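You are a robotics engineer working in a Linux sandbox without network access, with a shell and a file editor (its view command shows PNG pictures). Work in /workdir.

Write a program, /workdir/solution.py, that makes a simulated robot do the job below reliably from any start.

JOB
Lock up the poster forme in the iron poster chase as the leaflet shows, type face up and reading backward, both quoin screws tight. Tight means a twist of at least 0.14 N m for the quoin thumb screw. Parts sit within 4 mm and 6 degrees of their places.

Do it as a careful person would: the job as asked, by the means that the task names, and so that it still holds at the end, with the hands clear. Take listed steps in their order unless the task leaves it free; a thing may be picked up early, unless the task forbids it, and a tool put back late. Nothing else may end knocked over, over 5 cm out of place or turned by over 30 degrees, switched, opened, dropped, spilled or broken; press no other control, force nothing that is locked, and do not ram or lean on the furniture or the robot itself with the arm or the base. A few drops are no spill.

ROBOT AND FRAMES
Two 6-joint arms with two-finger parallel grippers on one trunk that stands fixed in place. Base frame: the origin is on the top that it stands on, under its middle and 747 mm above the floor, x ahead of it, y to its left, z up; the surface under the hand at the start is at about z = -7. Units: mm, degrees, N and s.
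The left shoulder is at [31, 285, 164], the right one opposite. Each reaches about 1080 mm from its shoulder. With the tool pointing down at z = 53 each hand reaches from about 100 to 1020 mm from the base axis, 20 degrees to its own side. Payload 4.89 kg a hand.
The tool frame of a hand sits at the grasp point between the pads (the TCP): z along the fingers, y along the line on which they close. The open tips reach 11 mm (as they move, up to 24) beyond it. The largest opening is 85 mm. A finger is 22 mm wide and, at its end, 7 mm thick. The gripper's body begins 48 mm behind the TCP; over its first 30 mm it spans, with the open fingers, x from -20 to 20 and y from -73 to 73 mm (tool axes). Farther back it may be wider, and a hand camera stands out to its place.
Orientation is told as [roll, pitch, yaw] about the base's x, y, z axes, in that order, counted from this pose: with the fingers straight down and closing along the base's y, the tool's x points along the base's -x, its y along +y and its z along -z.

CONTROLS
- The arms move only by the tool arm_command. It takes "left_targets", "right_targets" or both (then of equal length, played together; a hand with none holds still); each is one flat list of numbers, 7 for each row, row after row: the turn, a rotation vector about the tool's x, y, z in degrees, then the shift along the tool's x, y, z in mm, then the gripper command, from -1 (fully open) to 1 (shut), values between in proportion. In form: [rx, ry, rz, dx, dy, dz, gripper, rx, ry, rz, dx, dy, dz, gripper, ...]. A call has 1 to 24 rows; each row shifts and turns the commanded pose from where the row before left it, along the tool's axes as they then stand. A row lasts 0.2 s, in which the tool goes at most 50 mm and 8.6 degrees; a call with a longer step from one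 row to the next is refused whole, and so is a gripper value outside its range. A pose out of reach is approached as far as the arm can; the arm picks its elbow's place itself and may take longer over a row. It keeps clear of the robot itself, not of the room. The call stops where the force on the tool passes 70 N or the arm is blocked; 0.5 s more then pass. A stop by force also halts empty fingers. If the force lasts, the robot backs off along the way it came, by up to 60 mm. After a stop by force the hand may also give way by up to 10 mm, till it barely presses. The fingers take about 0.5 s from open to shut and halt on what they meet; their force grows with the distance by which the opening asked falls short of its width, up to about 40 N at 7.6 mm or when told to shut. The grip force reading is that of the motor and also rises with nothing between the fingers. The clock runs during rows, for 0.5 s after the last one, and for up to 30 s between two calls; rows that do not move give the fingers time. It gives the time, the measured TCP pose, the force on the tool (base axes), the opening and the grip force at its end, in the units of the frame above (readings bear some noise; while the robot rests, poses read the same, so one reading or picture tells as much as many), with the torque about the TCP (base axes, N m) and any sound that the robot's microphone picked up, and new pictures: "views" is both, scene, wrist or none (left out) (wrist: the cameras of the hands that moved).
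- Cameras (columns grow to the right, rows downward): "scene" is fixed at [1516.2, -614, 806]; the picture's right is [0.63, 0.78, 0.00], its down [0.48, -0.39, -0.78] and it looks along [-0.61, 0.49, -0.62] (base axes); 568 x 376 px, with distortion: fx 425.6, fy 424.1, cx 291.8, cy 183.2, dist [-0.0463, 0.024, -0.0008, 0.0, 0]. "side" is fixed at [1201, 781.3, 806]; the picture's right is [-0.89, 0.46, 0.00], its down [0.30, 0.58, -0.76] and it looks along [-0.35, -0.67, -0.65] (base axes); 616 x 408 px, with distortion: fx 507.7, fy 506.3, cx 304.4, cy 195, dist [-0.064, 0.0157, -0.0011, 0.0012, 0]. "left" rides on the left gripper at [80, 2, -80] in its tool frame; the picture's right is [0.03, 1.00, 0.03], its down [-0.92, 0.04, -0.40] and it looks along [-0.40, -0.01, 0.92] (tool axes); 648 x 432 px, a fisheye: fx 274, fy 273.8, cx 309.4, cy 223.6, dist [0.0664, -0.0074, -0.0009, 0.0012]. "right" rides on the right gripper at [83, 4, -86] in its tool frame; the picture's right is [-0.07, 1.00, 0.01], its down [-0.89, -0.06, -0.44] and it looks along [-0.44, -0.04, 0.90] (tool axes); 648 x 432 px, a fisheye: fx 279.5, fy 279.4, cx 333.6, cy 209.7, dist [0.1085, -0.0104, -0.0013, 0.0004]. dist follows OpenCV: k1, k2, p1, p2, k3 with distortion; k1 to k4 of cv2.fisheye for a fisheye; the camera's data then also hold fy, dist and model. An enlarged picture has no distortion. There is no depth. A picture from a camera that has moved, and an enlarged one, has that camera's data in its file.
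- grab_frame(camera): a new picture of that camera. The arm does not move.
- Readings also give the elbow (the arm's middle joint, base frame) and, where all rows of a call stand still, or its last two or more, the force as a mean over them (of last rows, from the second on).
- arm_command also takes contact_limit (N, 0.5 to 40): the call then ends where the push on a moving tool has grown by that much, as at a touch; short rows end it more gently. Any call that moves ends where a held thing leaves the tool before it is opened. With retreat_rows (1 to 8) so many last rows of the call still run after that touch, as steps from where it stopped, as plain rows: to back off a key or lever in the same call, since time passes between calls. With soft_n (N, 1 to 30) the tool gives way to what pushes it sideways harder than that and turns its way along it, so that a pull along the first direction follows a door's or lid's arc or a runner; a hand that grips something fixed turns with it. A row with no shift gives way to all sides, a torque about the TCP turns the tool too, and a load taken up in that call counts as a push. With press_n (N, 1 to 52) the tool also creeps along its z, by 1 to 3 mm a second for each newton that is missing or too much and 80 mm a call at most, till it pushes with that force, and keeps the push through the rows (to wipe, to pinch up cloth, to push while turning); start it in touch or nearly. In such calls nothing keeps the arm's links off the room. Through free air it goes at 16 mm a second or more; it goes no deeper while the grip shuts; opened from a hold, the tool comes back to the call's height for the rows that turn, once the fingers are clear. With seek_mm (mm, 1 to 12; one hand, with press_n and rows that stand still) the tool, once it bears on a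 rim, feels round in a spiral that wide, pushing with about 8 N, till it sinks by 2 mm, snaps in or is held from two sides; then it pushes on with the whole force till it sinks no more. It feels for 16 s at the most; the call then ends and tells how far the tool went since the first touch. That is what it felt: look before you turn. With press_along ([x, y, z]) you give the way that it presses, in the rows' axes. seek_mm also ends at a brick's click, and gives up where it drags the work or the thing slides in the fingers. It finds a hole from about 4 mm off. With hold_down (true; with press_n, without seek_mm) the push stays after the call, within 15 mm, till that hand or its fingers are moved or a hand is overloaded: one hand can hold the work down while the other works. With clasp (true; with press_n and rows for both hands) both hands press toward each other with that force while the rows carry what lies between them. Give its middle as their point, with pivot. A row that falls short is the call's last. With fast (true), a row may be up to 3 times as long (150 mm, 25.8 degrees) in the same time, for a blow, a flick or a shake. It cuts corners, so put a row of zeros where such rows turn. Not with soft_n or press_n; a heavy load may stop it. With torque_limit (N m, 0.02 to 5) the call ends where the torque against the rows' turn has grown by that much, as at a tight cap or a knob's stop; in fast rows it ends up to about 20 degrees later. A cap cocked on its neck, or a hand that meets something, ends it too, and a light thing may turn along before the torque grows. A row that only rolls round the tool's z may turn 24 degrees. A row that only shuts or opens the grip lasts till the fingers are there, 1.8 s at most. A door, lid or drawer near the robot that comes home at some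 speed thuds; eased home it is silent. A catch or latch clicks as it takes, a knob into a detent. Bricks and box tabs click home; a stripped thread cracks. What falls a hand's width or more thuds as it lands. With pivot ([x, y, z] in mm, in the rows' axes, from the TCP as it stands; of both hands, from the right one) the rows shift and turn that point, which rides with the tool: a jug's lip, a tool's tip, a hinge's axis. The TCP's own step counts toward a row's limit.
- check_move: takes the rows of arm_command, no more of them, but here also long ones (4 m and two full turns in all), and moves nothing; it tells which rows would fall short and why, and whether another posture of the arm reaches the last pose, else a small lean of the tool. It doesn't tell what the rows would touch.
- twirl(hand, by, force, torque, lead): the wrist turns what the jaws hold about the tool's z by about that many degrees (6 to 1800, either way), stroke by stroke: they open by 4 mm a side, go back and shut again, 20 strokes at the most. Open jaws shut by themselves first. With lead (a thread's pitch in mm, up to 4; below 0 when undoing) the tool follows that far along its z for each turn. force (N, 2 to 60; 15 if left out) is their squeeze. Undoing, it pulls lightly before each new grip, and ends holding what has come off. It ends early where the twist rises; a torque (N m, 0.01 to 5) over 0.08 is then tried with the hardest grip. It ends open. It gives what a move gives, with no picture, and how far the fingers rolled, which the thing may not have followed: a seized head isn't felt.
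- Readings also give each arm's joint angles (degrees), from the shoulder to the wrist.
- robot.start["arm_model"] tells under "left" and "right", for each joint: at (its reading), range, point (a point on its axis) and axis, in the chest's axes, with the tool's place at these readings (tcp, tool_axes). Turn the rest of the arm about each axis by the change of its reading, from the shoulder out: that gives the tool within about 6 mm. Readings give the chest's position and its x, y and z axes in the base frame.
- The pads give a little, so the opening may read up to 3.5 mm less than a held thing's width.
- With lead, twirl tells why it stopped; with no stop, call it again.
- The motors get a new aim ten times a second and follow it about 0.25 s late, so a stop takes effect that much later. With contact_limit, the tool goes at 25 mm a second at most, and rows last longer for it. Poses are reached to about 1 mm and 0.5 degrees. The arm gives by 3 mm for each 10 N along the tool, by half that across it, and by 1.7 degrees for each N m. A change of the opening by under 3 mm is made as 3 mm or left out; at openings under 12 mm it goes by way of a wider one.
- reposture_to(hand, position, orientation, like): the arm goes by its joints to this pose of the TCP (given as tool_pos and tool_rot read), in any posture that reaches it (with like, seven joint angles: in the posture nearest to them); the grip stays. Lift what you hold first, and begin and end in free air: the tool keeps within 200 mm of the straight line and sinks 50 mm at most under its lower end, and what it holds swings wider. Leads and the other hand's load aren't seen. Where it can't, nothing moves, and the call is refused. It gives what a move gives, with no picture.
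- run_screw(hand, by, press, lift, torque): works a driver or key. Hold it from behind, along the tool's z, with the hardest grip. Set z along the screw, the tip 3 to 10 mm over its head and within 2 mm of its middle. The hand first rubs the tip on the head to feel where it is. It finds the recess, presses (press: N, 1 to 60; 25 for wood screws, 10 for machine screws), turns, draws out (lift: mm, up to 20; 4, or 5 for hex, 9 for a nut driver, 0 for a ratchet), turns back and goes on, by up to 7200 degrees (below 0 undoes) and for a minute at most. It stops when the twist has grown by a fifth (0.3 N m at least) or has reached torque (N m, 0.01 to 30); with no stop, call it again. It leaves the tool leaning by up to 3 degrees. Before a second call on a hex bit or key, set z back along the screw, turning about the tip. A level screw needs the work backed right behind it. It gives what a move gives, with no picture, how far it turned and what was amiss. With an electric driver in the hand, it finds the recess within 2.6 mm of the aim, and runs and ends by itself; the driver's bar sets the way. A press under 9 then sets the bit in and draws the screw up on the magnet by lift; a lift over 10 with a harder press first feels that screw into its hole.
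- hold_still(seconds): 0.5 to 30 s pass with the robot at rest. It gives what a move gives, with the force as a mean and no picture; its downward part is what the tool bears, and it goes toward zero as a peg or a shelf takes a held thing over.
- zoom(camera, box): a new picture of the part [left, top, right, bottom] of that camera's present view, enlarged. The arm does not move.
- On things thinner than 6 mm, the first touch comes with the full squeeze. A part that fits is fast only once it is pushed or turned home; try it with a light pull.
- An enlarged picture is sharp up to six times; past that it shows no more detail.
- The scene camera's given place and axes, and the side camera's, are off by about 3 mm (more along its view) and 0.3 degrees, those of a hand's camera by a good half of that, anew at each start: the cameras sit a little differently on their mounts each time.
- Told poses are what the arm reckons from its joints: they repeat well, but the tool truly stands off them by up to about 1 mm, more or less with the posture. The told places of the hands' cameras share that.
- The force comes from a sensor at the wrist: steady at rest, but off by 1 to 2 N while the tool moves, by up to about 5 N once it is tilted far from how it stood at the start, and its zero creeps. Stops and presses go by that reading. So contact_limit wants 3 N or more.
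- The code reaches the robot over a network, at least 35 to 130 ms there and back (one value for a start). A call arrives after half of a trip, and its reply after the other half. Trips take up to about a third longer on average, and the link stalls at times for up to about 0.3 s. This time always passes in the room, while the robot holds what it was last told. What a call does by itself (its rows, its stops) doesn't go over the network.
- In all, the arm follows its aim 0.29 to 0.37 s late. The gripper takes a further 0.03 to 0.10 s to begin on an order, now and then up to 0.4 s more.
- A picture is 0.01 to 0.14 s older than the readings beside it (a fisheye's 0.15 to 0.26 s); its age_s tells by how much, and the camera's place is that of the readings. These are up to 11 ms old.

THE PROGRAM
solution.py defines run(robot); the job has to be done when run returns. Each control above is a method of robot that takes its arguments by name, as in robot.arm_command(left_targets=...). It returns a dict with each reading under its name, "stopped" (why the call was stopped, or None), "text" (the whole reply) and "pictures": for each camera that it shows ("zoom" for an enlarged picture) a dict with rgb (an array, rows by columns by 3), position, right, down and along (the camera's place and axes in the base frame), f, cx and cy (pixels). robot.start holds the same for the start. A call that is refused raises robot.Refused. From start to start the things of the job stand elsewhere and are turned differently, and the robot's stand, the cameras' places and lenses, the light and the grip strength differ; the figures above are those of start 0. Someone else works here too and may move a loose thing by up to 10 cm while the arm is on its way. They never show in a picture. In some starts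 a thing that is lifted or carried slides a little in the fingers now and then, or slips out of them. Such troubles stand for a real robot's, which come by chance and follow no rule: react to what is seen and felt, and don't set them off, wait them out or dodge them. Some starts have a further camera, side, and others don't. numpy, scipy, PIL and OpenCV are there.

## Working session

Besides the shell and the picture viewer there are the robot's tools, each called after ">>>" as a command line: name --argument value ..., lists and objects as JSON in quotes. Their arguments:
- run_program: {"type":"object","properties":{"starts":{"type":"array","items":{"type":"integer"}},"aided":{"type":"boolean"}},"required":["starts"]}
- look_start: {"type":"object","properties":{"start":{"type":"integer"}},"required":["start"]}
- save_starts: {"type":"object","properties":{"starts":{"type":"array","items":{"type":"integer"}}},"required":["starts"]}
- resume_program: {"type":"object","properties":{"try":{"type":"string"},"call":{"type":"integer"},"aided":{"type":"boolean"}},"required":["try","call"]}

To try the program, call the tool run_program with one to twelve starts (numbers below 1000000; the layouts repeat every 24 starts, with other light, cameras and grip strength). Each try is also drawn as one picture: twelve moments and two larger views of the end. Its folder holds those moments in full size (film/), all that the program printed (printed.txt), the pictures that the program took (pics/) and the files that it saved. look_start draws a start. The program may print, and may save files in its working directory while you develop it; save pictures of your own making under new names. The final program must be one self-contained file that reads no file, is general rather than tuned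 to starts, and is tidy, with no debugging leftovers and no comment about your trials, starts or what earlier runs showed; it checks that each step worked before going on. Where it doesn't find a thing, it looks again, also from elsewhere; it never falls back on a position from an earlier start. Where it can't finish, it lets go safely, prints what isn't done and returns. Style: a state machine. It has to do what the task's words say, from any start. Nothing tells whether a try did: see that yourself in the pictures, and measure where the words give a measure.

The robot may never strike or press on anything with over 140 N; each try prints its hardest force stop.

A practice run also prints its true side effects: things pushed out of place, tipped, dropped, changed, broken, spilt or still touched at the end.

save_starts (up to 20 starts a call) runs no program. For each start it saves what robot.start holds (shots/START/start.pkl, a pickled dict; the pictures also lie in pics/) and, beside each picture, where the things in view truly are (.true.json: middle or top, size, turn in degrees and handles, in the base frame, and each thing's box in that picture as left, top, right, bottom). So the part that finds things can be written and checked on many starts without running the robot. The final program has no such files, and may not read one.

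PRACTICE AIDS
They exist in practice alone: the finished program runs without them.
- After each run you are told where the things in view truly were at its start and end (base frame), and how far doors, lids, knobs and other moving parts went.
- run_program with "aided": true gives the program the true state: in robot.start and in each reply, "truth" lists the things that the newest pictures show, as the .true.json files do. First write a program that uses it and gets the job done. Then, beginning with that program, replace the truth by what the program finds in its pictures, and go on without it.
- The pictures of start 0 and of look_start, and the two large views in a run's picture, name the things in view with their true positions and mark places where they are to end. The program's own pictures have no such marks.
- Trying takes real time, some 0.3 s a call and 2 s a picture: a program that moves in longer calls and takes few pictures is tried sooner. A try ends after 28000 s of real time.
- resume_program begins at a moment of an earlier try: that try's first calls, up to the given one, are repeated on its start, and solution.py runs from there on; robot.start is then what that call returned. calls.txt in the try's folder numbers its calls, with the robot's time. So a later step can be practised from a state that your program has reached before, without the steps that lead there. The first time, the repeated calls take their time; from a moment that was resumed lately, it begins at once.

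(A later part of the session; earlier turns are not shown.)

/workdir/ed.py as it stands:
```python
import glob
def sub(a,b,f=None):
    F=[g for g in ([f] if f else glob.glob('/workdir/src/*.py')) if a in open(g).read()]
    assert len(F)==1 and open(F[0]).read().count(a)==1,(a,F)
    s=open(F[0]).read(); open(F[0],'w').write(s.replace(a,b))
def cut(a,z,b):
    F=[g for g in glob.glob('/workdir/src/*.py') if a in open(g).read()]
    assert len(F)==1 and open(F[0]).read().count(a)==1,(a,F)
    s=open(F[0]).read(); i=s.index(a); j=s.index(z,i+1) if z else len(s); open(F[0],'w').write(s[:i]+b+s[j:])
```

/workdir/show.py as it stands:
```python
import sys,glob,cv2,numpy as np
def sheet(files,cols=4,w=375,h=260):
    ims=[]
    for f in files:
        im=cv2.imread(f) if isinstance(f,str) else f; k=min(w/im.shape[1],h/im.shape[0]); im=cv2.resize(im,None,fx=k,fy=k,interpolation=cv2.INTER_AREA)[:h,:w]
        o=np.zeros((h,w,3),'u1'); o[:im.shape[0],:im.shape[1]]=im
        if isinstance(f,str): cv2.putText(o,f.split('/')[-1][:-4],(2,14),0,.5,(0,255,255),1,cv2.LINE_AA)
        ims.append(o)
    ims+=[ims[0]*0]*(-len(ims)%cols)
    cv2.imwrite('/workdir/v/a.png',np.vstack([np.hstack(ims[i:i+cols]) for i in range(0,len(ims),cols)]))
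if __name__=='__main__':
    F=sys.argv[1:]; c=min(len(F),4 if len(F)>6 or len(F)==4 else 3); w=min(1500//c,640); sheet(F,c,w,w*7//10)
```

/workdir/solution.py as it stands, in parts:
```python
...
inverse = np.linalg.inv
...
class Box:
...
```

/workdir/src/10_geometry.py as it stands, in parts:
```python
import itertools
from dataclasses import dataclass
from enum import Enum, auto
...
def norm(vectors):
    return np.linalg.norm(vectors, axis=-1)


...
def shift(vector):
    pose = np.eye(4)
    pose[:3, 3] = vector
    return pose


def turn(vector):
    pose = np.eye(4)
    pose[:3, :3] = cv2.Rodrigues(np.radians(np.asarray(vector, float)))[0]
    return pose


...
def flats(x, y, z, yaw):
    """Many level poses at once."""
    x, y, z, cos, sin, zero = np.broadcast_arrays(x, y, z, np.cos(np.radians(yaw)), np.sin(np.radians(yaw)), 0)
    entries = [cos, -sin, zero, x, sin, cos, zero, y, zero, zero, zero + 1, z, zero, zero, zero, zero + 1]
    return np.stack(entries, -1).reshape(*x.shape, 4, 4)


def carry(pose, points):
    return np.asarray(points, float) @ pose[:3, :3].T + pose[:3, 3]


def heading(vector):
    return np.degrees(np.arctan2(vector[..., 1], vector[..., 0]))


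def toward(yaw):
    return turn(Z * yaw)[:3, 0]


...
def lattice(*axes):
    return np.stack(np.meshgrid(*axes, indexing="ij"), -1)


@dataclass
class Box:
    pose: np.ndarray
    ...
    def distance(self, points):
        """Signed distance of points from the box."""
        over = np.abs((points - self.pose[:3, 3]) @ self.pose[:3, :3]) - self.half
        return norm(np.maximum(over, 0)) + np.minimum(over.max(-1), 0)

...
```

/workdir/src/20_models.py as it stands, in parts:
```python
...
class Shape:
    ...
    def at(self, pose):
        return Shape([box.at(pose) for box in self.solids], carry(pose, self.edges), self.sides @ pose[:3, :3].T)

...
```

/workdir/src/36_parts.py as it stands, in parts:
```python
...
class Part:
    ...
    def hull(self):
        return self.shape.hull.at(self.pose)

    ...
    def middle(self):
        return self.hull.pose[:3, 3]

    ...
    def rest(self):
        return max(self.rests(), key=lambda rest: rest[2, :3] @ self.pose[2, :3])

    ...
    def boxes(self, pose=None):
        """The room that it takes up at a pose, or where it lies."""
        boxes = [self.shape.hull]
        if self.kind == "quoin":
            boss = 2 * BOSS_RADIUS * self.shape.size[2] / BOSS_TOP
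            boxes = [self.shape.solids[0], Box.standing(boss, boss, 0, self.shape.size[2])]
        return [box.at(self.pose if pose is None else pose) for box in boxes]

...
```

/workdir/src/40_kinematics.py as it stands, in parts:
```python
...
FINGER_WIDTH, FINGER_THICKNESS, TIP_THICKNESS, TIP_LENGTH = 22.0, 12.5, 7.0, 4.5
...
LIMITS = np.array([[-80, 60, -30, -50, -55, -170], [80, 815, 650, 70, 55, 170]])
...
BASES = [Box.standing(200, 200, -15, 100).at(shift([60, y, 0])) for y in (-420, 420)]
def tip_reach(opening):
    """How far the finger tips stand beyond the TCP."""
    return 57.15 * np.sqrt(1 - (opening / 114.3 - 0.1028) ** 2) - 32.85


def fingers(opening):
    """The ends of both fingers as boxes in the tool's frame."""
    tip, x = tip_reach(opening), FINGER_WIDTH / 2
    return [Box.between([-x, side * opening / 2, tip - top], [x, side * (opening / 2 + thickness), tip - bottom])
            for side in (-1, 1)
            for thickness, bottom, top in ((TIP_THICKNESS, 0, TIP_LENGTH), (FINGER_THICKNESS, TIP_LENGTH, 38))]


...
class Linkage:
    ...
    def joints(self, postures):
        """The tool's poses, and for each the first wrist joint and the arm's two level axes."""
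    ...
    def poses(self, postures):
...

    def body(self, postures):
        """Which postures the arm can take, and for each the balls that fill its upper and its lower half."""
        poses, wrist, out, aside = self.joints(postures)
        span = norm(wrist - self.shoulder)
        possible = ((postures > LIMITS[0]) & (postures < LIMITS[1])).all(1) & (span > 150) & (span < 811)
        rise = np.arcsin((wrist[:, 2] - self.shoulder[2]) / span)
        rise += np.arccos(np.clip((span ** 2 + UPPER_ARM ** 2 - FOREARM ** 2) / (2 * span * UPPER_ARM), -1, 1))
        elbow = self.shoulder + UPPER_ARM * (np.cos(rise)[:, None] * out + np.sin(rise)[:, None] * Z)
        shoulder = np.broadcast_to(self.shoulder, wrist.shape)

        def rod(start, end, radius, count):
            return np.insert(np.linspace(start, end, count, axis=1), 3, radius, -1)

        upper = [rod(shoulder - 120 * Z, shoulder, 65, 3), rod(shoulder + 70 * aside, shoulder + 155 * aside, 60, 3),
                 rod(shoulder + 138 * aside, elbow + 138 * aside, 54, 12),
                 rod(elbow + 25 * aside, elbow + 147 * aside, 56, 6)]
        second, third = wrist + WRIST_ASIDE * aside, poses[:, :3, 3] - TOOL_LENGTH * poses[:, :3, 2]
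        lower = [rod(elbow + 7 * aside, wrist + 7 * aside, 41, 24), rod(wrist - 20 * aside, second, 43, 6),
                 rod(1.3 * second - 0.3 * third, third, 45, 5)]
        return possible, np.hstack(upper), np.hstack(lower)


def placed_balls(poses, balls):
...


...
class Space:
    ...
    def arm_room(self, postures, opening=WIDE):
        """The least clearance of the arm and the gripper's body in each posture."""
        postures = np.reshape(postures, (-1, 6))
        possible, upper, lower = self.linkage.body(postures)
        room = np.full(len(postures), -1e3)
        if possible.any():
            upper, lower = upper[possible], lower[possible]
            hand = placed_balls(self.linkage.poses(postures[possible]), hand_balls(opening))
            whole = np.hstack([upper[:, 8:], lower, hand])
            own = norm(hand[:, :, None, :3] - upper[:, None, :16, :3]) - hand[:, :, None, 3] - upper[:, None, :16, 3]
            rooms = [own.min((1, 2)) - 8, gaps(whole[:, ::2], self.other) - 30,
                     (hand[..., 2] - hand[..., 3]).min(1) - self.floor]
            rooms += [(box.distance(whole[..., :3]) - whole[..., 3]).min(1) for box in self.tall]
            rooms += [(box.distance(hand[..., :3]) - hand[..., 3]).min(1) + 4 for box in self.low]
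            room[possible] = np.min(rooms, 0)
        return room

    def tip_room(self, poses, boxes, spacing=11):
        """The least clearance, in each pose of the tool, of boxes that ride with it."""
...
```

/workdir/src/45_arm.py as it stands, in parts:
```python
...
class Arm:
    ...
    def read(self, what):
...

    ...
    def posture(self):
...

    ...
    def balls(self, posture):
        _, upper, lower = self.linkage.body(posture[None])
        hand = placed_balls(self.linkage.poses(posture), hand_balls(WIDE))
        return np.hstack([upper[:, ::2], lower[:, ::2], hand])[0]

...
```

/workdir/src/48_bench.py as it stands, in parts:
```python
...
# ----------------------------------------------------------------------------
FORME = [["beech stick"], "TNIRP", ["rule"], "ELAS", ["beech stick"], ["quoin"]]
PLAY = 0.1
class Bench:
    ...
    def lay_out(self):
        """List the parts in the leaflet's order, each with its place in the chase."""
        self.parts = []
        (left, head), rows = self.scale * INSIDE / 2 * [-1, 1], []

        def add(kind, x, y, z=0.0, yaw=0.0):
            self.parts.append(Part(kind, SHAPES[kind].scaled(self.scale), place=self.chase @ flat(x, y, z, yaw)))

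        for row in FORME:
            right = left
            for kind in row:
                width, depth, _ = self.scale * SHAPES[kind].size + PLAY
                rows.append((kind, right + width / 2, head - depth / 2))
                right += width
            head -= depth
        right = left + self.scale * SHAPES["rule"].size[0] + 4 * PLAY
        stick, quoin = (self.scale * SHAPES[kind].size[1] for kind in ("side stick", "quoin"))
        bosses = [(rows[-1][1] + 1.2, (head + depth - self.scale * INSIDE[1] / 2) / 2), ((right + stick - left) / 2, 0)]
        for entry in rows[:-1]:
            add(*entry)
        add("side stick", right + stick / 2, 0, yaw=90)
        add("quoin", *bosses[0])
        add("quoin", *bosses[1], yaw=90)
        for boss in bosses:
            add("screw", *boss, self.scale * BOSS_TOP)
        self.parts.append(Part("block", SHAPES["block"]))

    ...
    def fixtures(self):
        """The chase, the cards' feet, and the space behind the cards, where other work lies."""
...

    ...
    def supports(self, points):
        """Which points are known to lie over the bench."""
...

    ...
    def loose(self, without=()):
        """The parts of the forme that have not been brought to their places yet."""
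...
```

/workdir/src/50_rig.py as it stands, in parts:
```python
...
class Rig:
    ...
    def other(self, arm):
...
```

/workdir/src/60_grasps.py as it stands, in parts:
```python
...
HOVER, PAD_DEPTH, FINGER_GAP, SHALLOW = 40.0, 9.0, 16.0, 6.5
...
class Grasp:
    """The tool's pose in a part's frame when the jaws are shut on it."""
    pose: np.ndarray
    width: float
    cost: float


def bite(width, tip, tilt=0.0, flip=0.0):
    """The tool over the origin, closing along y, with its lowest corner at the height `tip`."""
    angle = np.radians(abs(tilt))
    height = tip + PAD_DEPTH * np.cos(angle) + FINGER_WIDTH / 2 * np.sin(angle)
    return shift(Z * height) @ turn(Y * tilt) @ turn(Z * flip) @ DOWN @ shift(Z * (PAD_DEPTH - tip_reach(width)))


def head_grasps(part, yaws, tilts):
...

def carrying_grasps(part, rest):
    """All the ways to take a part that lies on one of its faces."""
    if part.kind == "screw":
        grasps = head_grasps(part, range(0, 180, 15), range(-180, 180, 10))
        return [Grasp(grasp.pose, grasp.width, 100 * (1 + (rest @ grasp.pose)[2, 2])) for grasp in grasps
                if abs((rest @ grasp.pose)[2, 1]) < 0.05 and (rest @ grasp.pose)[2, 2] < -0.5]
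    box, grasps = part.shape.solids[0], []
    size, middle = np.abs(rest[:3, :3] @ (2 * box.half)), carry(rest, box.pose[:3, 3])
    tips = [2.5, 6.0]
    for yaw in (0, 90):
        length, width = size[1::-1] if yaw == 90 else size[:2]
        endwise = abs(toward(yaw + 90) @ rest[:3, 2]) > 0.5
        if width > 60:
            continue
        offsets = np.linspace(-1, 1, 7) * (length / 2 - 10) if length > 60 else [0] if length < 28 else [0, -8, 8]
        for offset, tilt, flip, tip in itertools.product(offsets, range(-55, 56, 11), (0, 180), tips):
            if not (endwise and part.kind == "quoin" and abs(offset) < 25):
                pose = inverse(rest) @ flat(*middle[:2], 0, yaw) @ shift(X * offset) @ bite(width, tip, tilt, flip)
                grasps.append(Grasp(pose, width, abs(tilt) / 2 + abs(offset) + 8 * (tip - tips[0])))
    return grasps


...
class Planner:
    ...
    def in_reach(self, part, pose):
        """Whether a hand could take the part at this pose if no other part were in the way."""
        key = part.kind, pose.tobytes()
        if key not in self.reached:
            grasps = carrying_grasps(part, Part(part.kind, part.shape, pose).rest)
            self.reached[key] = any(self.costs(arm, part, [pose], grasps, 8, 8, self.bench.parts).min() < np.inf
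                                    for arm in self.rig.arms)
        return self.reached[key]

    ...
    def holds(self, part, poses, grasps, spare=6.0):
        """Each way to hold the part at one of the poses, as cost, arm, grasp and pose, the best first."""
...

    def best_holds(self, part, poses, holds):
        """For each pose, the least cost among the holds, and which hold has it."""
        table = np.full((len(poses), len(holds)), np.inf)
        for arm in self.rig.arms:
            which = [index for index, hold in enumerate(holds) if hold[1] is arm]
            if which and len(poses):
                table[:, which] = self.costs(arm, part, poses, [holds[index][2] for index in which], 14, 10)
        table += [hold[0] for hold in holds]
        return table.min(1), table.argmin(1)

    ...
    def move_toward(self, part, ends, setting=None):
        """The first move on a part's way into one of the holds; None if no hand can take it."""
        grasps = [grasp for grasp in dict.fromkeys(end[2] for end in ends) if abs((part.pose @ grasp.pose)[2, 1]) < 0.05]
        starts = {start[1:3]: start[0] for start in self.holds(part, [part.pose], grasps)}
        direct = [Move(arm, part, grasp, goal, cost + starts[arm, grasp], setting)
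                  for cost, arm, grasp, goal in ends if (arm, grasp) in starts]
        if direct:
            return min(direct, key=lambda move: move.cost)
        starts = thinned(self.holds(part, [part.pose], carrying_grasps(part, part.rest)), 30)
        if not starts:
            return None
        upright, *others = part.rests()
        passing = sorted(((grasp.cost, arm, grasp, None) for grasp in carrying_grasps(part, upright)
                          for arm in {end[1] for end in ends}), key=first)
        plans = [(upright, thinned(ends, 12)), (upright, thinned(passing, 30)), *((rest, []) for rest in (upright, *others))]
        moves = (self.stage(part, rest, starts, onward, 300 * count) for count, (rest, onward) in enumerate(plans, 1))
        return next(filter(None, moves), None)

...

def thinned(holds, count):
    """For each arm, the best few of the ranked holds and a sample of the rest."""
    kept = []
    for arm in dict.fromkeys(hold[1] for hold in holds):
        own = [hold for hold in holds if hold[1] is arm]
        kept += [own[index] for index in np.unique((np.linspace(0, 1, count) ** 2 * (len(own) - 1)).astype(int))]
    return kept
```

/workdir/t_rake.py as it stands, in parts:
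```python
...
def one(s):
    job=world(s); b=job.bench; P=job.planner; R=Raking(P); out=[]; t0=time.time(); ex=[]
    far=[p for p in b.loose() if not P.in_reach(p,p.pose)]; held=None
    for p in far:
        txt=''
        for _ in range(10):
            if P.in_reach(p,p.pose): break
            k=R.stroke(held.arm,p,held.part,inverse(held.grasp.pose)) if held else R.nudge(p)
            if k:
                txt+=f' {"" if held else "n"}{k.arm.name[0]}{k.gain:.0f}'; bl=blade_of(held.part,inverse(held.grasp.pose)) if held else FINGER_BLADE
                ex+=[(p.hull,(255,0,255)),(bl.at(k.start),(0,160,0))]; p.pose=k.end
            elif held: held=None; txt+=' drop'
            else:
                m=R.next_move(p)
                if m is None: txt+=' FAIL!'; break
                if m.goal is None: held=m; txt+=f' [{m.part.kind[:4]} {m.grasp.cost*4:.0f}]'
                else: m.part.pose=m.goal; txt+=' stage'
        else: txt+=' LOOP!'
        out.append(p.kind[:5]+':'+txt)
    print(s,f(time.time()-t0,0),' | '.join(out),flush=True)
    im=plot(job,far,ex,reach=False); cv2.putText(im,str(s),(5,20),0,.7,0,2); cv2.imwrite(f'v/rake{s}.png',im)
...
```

View /workdir/v/a.png

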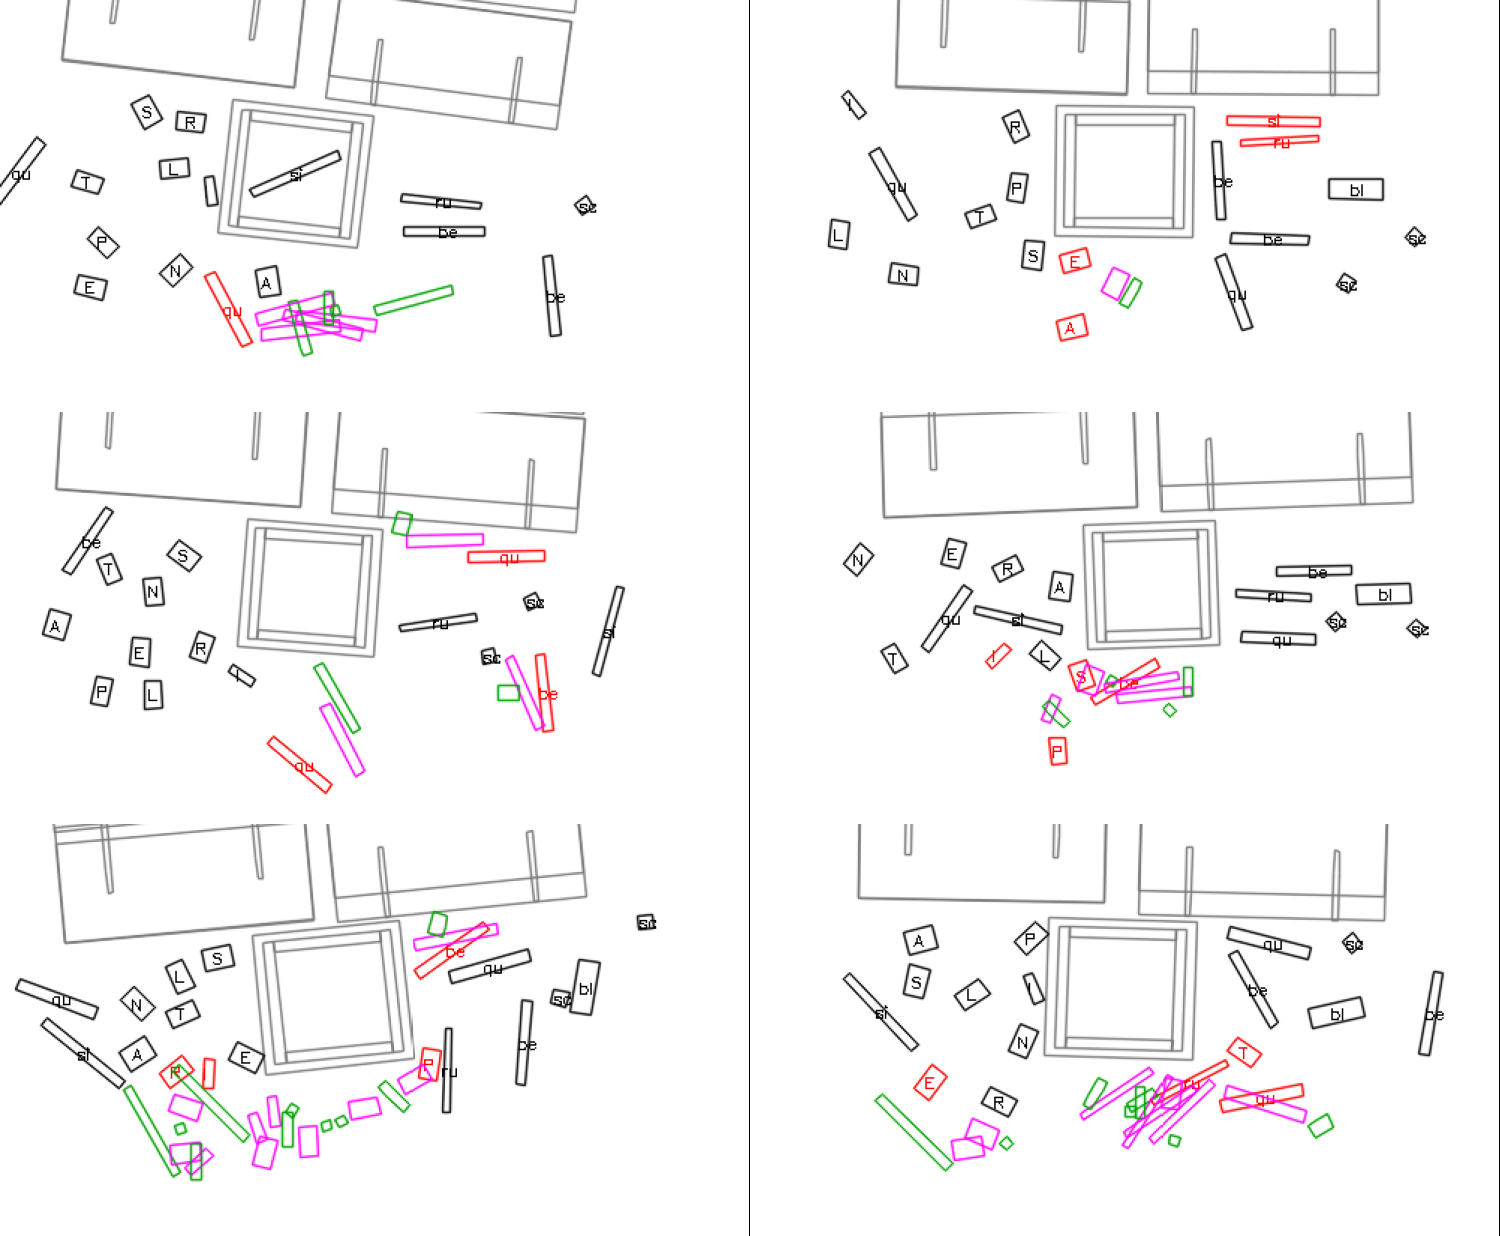

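```bash
cd /workdir && cat > src/65_raking.py <<'E'


# ----------------------------------------------------------------------------
# Bringing in parts that no hand can take: with the finger tips, or with a stick
# ----------------------------------------------------------------------------
RAKES = {"side stick": 0, "beech stick": 0, "rule": 45, "quoin": 55}
FINGER_BLADE = Box(shift(Z * (tip_reach(0) - 19)) @ turn(Y * -90), np.array([19, FINGER_THICKNESS, FINGER_WIDTH / 2]))
RUN_UP, STRIDE, STRIDES, FRICTION_ANGLE = 7.0, 16.0, 9, 0.33


@dataclass
class Stroke:
    """The tool goes `way` from `start`, which should bring the part to `end`, nearer by `gain`."""
    arm: Arm
    part: Part
    start: np.ndarray
    way: np.ndarray
    end: np.ndarray
    gain: float


@dataclass
class Slabs:
    """Many rectangles seen from above, in complex numbers: their middles, directions and half diagonals."""
    middle: np.ndarray
    facing: np.ndarray
    half: np.ndarray

    def __getitem__(self, which):
        return Slabs(self.middle[which], self.facing[which], self.half[which])

    def nearest(self, point):
        local = (point - self.middle) / self.facing
        return self.middle + self.facing * (np.clip(local.real, -self.half.real, self.half.real)
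                                            + 1j * np.clip(local.imag, -self.half.imag, self.half.imag))

    def extent(self, way):
        local = way / self.facing
        return np.abs(local.real) * self.half.real + np.abs(local.imag) * self.half.imag

    def overlaps(self, other):
        """The four normals that could part each pair, pointing away from the other, and the overlap along each."""
        normals = np.array([self.facing, 1j * self.facing, other.facing, 1j * other.facing])
        apart = ((self.middle - other.middle) / normals).real
        return normals * np.copysign(1, apart), self.extent(normals) + other.extent(normals) - np.abs(apart)


def shove(slabs, blades):
    """Push each slab with its blade along the real axis; returns its shift and its turn after each stride."""
    slabs, blades, each = replace(slabs), replace(blades), np.arange(len(slabs.half))
    inertia, track = np.abs(slabs.half) ** 2 / 3, []
    for _ in range(8 * STRIDES + 1):
        track.append([slabs.middle, slabs.facing])
        blades.middle = blades.middle + STRIDE / 8
        normals, depths = slabs.overlaps(blades)
        side = depths.argmin(0)
        normal, depth = normals[side, each], np.maximum(depths.min(0), 0)
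        corner = np.where(side < 2, blades.nearest(1e4 * normal), slabs.nearest(-1e4 * normal))
        swing = 1j * (slabs.nearest(blades.nearest(corner)) - slabs.middle)
        force = 1 - swing * swing.real / (inertia + np.abs(swing) ** 2)
        force = normal * np.exp(1j * np.clip(np.angle(force / normal), -FRICTION_ANGLE, FRICTION_ANGLE))
        spin = (force * swing.conj()).real / inertia
        amount = depth / ((force + swing * spin) / normal).real
        slabs.middle, slabs.facing = slabs.middle + amount * force, slabs.facing * np.exp(1j * amount * spin)
    middles, facings = np.transpose(track[::8], (1, 2, 0))
    return middles - middles[:, :1], np.angle(facings / facings[:, :1], deg=True)


def rake_grasps(rake):
    """Pairs of like grasps, at one end of a long part and at the other."""
    length, width, _ = 2 * rake.shape.solids[0].half
    inset = 10 + RAKES[rake.kind] / 3
    return [[Grasp(turn(Z * end) @ shift(X * (inset - length / 2)) @ bite(width, 2.5, -tilt, flip), width, 0.0)
             for end in (0, 180)] for tilt in (10, 32, 52) for flip in (0, 180)]


def blade_of(rake, hold):
    """A held rake as a box in the tool's frame, with its x toward the free end."""
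    box = rake.shape.solids[0].at(hold)
    return Box(box.pose @ turn(Z * 180 * (box.pose[:3, 0] @ box.pose[:3, 3] < 0)), box.half)


class Raking:
    def __init__(self, planner):
        self.planner, self.rig, self.bench = planner, planner.rig, planner.bench

    @cached_property
    def easy_spots(self):
        """Where on the open bench a hand can come straight down."""
        spots = lattice(np.arange(-600, 601, 15), np.arange(-330, 241, 15), [0]).reshape(-1, 3)
        spots = np.insert(carry(self.bench.chase, spots)[:, :2], 2, self.bench.top, 1)
        spots = spots[np.min([box.distance(spots) for box in self.bench.fixtures()], 0) > 40]
        easy = np.zeros(len(spots), bool)
        for arm in self.rig.arms:
            space = self.rig.space(arm, self.bench.parts)
            postures = arm.linkage.postures(flats(*spots.T, 0) @ bite(30, 2.5)) * [1, 1, 1, 1, 1, 0]
            easy |= np.median([space.arm_room(postures + [0, 0, 0, 0, 0, roll]) for roll in (-90, 0, 90)], 0) > 14
        return cKDTree(spots[easy, :2])

    def remoteness(self, part, poses):
        ends = part.shape.hull.pose[:3, 3] + np.outer([0, -1, 1], X) * max(part.shape.size[0] / 2 - 25, 0)
        points = placed_balls(poses.reshape(-1, 4, 4), np.insert(ends, 3, 0, 1))[..., :2]
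        distances = self.easy_spots.query(points)[0]
        return (0.6 * distances[:, 0] + 0.4 * distances.min(1)).reshape(poses.shape[:-2])

    def candidates(self, part, blade):
        """Strokes of a blade from all sides: the heading of each, its first tool pose, the part and the blade."""
        stand = part.pose @ inverse(part.rest)
        half = np.ptp(carry(part.rest, part.shape.points), axis=0)[:2] @ [0.5, 0.5j]
        tools, soles = [], []
        for pitch in (0, 20, 34, 47, 60, 75, 90, 110):
            tool = turn(Y * pitch) @ shift(X * -blade.half[0]) @ inverse(blade.pose)
            tools.append(shift(Z * (4.5 - blade.at(tool).points(1e3)[:, 2].min())) @ tool)
            points = blade.at(tools[-1]).points(3)
            points = points[points[:, 2] < 17, :2]
            soles.append([(points.max(0) + sign * points.min(0)) @ [0.5, 0.5j] for sign in (1, -1)])
        yaws = np.arange(0, 360, 15)
        ahead = self.remoteness(part, np.array([shift(50 * toward(yaw)) @ part.pose for yaw in yaws]))
        yaws = yaws[ahead < self.remoteness(part, part.pose) + 8]
        sides = (0, 180, 90, -90, 72, -72, 108, -108)
        which, side, yaw, share = lattice(range(len(tools)), sides, yaws, range(-4, 5)).reshape(-1, 4).T
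        (centre, sole), facing = np.array(soles)[which].T, np.exp(1j * np.radians(side))
        slabs = Slabs(0 * sole, np.exp(1j * np.radians(heading(stand[:, 0]) - yaw)), half + 0 * sole)
        tips = 0.22j * share * np.maximum(slabs.extent(1j), 36) - 260
        for _ in range(12):
            tips += np.maximum(-slabs.overlaps(Slabs(tips + facing * centre, facing, sole))[1].min(0) - RUN_UP, 0)
        starts = flats(*part.middle[:2], self.bench.top, yaw) @ flats(tips.real, tips.imag, 0, side)
        found = yaw, starts @ np.array(tools)[which], slabs, Slabs(tips + facing * centre, facing, sole)
        return [values[tips.real < 60] for values in found]

    def outcomes(self, part, yaws, slabs, blades):
        """The part's pose after each stride of each stroke."""
        moved, turned = shove(slabs, blades)
        moved = moved * np.exp(1j * np.radians(yaws))[:, None]
        return shift(part.middle) @ flats(moved.real, moved.imag, 0, turned) @ shift(-part.middle) @ part.pose

    def stroke(self, arm, part, rake=None, hold=None, margin=8.0):
        """The stroke that helps a part most, with a rake held so or with the shut fingers; None if none does."""
        blade = blade_of(rake, hold) if rake else FINGER_BLADE
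        opening, space = 2 * blade.half[1] * bool(rake), self.rig.space(arm, [part, rake])
        found = self.candidates(part, blade)
        free = space.arm_room(arm.linkage.postures(found[1]), opening) > margin
        if not free.any():
            return None
        yaws, starts, slabs, blades = (values[free] for values in found)
        ends = np.array([self.outcomes(part, yaws, slabs, replace(blades, middle=blades.middle + error))
                         for error in (0, -2j, 2j)])
        lengths = STRIDE * np.arange(STRIDES + 1)
        gains = self.remoteness(part, part.pose) - self.remoteness(part, ends).max(0) - 0.05 * lengths
        outline, best = np.insert(part.shape.hull.points(12), 3, 0, 1), None
        beside = [box for box in (*BASES, *space.tall, *space.low) if box.distance(part.middle) < 260]
        for index in np.argsort(-gains.max(1))[spread_out(len(gains), 100)]:
            points = placed_balls(ends[0, index], outline)[..., :3]
            room = np.min([box.distance(points) for box in beside] + [20 + 0 * points[..., 0]], 0)
            worth = gains[index] + 5 * (room.mean(1) - room[0].mean())
            worth *= np.cumprod((room.min(1) > min(room[0].min() - 1, 5)) & self.bench.supports(points.mean(1)))
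            if worth.max() > (best.gain if best else 6):
                tools = np.array([shift(Z * HOVER), *(shift(toward(yaws[index]) * s) for s in lengths)]) @ starts[index]
                free = space.arm_room(arm.linkage.postures(tools), opening) > margin
                free &= space.tip_room(tools, [*fingers(opening), *(rake.boxes(hold) if rake else [])]) > 3
                worth *= np.cumprod(free)[1:]
                step = worth.argmax()
                if worth[step] > (best.gain if best else 6):
                    way = toward(yaws[index]) * lengths[step]
                    best = Stroke(arm, part, starts[index], way, ends[0, index, step], worth[step])
        return best

    def nudge(self, part):
        """A stroke of the shut fingers after which a hand should be able to take the part, or None."""
        strokes = filter(None, (self.stroke(arm, part) for arm in self.rig.arms))
        return next((stroke for stroke in strokes if self.planner.in_reach(part, stroke.end)), None)

    def next_move(self, part, margin):
        """The move that takes a rake for a part, or lays one ready; None if no rake will do."""
        rakes = [one for one in self.bench.loose([part]) if one.kind in RAKES and self.planner.in_reach(one, one.pose)]
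        moves, uses = [], {}
        for rake in rakes:
            if rake.kind not in uses:
                uses[rake.kind] = []
                for arm, pair in itertools.product(self.rig.arms, rake_grasps(rake)):
                    stroke = self.stroke(arm, part, rake, inverse(pair[0].pose), margin)
                    if stroke:
                        cost = 3 * (RAKES[rake.kind] - stroke.gain) - 100 * self.planner.in_reach(part, stroke.end)
                        uses[rake.kind] += [(cost + 3000 / stroke.gain, arm, grasp, None) for grasp in pair]
            if uses[rake.kind]:
                moves += filter(None, [self.planner.move_toward(rake, sorted(uses[rake.kind], key=first))])
        return min(moves, key=lambda move: move.cost, default=None)
E
cat > e.py <<'E'
from ed import *
sub('from dataclasses import dataclass','from dataclasses import dataclass, replace')
cut('''def thinned(holds, count):''',None,'''def spread_out(total, count):
    """Indices of the first few entries of a ranked list, and of a sample of the rest."""
    return np.unique(np.minimum(np.arange(count) + np.linspace(0, 1, count) ** 3 * max(total - count, 0), total - 1)
                     .astype(int))


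def thinned(holds, count):
    """A sample of each arm's ranked holds."""
    kept = []
    for arm in dict.fromkeys(hold[1] for hold in holds):
        own = [hold for hold in holds if hold[1] is arm]
        kept += [own[index] for index in spread_out(len(own), count)]
    return kept
''')
sub('''    width: float
    cost: float

''','''    width: float
    cost: float
    lean: float = 0.0

    @property
    def squared(self):
        """The grasp once the jaws have turned the part square to them."""
        pads = shift(Z * (tip_reach(self.width) - PAD_DEPTH))
        return Grasp(self.pose @ pads @ turn(self.lean) @ inverse(pads), self.width, self.cost)

''')
sub('''    lean: float = 0.0
''','''    lean: tuple = (0, 0, 0)
''')
sub('''def carrying_grasps(part, rest):
    """All the ways to take a part that lies on one of its faces."""''','''def carrying_grasps(part, rest):
    """The ways to take a part squarely when it lies on one of its faces."""''')
sub('''@dataclass
class Setting:''','''def leaning_grasps(part, rest):
    """Grasps whose jaws come down a little askew, for a narrow part that no hand can take squarely."""
    grasps = []
    for grasp, angle in itertools.product(carrying_grasps(part, rest)[::2], (-12, -6, 6, 12)):
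        if grasp.width < 22 and part.kind != "screw":
            tool, pads = rest @ grasp.pose, shift(Z * (tip_reach(grasp.width) - PAD_DEPTH))
            lean, rise = angle * np.cross(tool[:3, 1], Z) @ tool[:3, :3], np.radians(abs(angle)) * (grasp.width / 2 + 11)
            pose = inverse(rest) @ shift(Z * rise) @ tool @ pads @ turn(-lean) @ inverse(pads)
            grasps.append(Grasp(pose, grasp.width, grasp.cost + 4 * abs(angle), lean))
    return grasps


@dataclass
class Setting:''')
sub('''            grasps = carrying_grasps(part, Part(part.kind, part.shape, pose).rest)
''','''            rest = Part(part.kind, part.shape, pose).rest
            grasps = carrying_grasps(part, rest) + leaning_grasps(part, rest)
''')
sub('''[holds[index][2] for index in which], 14, 10)''','''[holds[index][2].squared for index in which], 14, 10)''')
sub('''        starts = thinned(self.holds(part, [part.pose], carrying_grasps(part, part.rest)), 30)
        if not starts:''','''        starts = self.first_holds(part)
        if not starts:''')
sub('''    def best_holds(self''','''    def first_holds(self, part):
        """A sample of the ways to take a part where it lies."""
        return thinned(self.holds(part, [part.pose], carrying_grasps(part, part.rest))
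                       or self.holds(part, [part.pose], leaning_grasps(part, part.rest)), 30)

    def best_holds(self''')
sub('''        possible, upper, lower = self.linkage.body(postures)
        room = np.full(len(postures), -1e3)
        if possible.any():
            upper, lower = upper[possible], lower[possible]
''','''        possible, room = self.linkage.allows(postures), np.full(len(postures), -1e3)
        if possible.any():
            upper, lower = self.linkage.body(postures[possible])
''')
sub('''    def body(self, postures):
        """Which postures the arm can take, and for each the balls that fill its upper and its lower half."""
''','''    def allows(self, postures):
        span = norm(self.joints(postures)[1] - self.shoulder)
        return ((postures > LIMITS[0]) & (postures < LIMITS[1])).all(1) & (span > 150) & (span < 811)

    def body(self, postures):
        """For each posture, the balls that fill the arm's upper and its lower half."""
''')
sub('''        possible = ((postures > LIMITS[0]) & (postures < LIMITS[1])).all(1) & (span > 150) & (span < 811)
''','')
sub('return possible, np.hstack(upper), np.hstack(lower)','return np.hstack(upper), np.hstack(lower)')
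sub('_, upper, lower = self.linkage.body(posture[None])','upper, lower = self.linkage.body(posture[None])')
E
python e.py
python - <<'E'
s=open('/workdir/t_rake.py').read()
s=s.replace("inverse(held.grasp.pose)) if held else R.nudge","inverse(held.grasp.pose),mg-1) if held else R.nudge").replace("m=R.next_move(p)\n","mg=8; m=R.next_move(p,8)\n                if m is None: mg=3; m=R.next_move(p,3); txt+=' tight'\n")
s=s.replace("    for p in far:\n        txt=''\n","    for p in far:\n        txt=''\n        for q in b.parts[:min(b.parts.index(p),11)]:\n            q.pose=q.place\n            if held and held.part is q: held=None\n")
open('/workdir/t_rake.py','w').write(s)
E
export OMP_NUM_THREADS=1 OPENBLAS_NUM_THREADS=1; time timeout 570 python t_rake.py
```

```text
1 14 quoin: [side 0] r90
0 33 I: [quoi 0] r26 r89 | R: r8 r10 r28 r112 | P: r91 r14 drop [rule 0] l15
2 22 quoin: [beec 0] r119 r76
4 8 L: [quoi 0] r19 r110 | quoin: r22
3 14 quoin: [side 0] r62 r37 r64
6 20 R: [beec 0] l112 | rule: l64 | side : drop nl23 | quoin: [beec 0] l84
5 37 E: [beec 0] l87 | A: drop stage [beec 0] r29 r110
7 21 quoin: stage [beec 0] r56 drop stage [side 0] r11 r26
9 1 
10 1 
11 16 I: stage [quoi 0] r116 | L: r107 | beech: r92
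12 22 T: [beec 0] l96 | rule: l45 l48 | E: drop [side 0] r122 | quoin: drop nl40
13 28 E: [quoi 0] l34 drop tight FAIL!
8 87 T: [rule 0] r39 | N: drop [beec 0] l96 l38 | S: drop stage [side 0] r103 | quoin: drop [beec 0] l84
15 1 
16 11 N: nr6 | I: [side 0] r86
17 16 beech: [rule 0] r100 drop nl12
14 51 beech: [beec 0] l99 | E: drop [quoi 0] r98 | S: r125 | quoin: r18 drop [beec 0] l87
19 9 I: [side 0] r111
18 23 beech: [quoi 0] l139 l63 | screw: l88
20 16 beech: [side 0] l82 | R: drop [side 0] r39 | rule: r109 | A: r89
22 21 P: [side 0] l24 | E: drop [quoi 0] r73
23 11 beech: [beec 0] l63 | P: l103 | side : l126 | screw: l96
21 98 I: [side 0] l11 l11 drop [quoi 0] r17 drop [side 0] l78 | P: drop stage stage stage stage stage stage stage stage stage LOOP! | S: [side 0] l109 | beech: l59 l99
real	5m18.230s
user	9m26.796s
sys	0m10.743s
```

```bash
cd /workdir && ls v | head -50 | tr '\n' ' '; ls runs | head -12 | tr '\n' ' '; ls runs/001*/pics/*.png | head -20 | tr '\n' ' '
```

```text
a.png b.png rake0.png rake1.png rake10.png rake11.png rake12.png rake13.png rake14.png rake15.png rake16.png rake17.png rake18.png rake19.png rake2.png rake20.png rake21.png rake22.png rake23.png rake3.png rake4.png rake5.png rake6.png rake7.png rake8.png rake9.png 003_start5 004_start5 005_start5 006_start5 007_start5 009_start5 010_start5 011_start1 011_start63 012_start5 013_start5 014_start5 ls: cannot access 'runs/001*/pics/*.png': No such file or directory
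```

```bash
cd /workdir && ls runs/003*/pics/*.png runs/004*/pics/*.png | tr '\n' ' ' | sed 's/runs\///g;s/_start5\/pics//g'; python show.py $(ls runs/003*/pics/*zoom.png | head -3)
```

```text
003/000_left.png 003/000_right.png 003/000_scene.png 003/000_side.png 003/001_zoom.png 003/002_zoom.png 003/003_zoom.png 003/004_zoom.png 003/005_zoom.png 003/006_zoom.png 004/000_left.png 004/000_right.png 004/000_scene.png 004/000_side.png 004/005_right.png 
```

View /workdir/v/a.png

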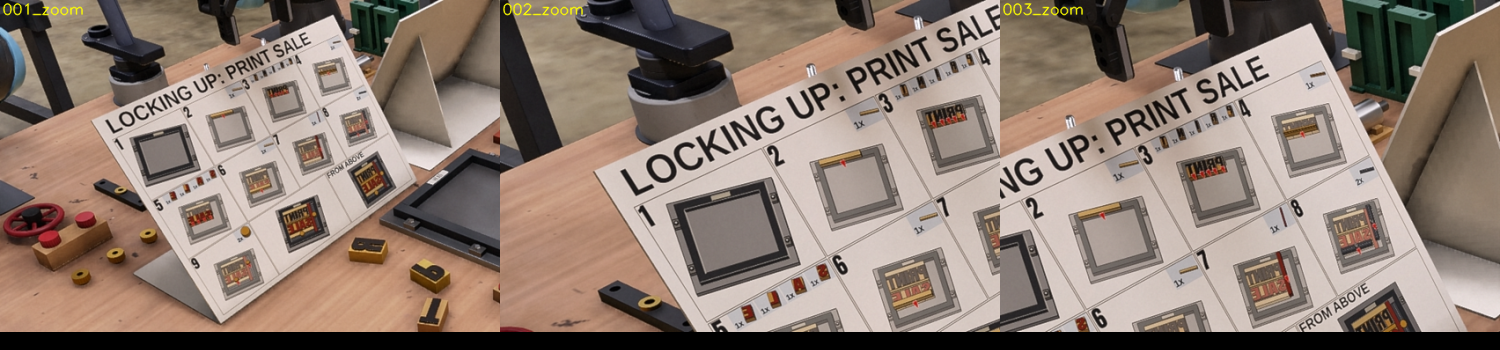

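```bash
cd /workdir && python show.py runs/004*/pics/005_right.png runs/003*/pics/000_side.png runs/003*/pics/006_zoom.png
```

```text
(no output)
```

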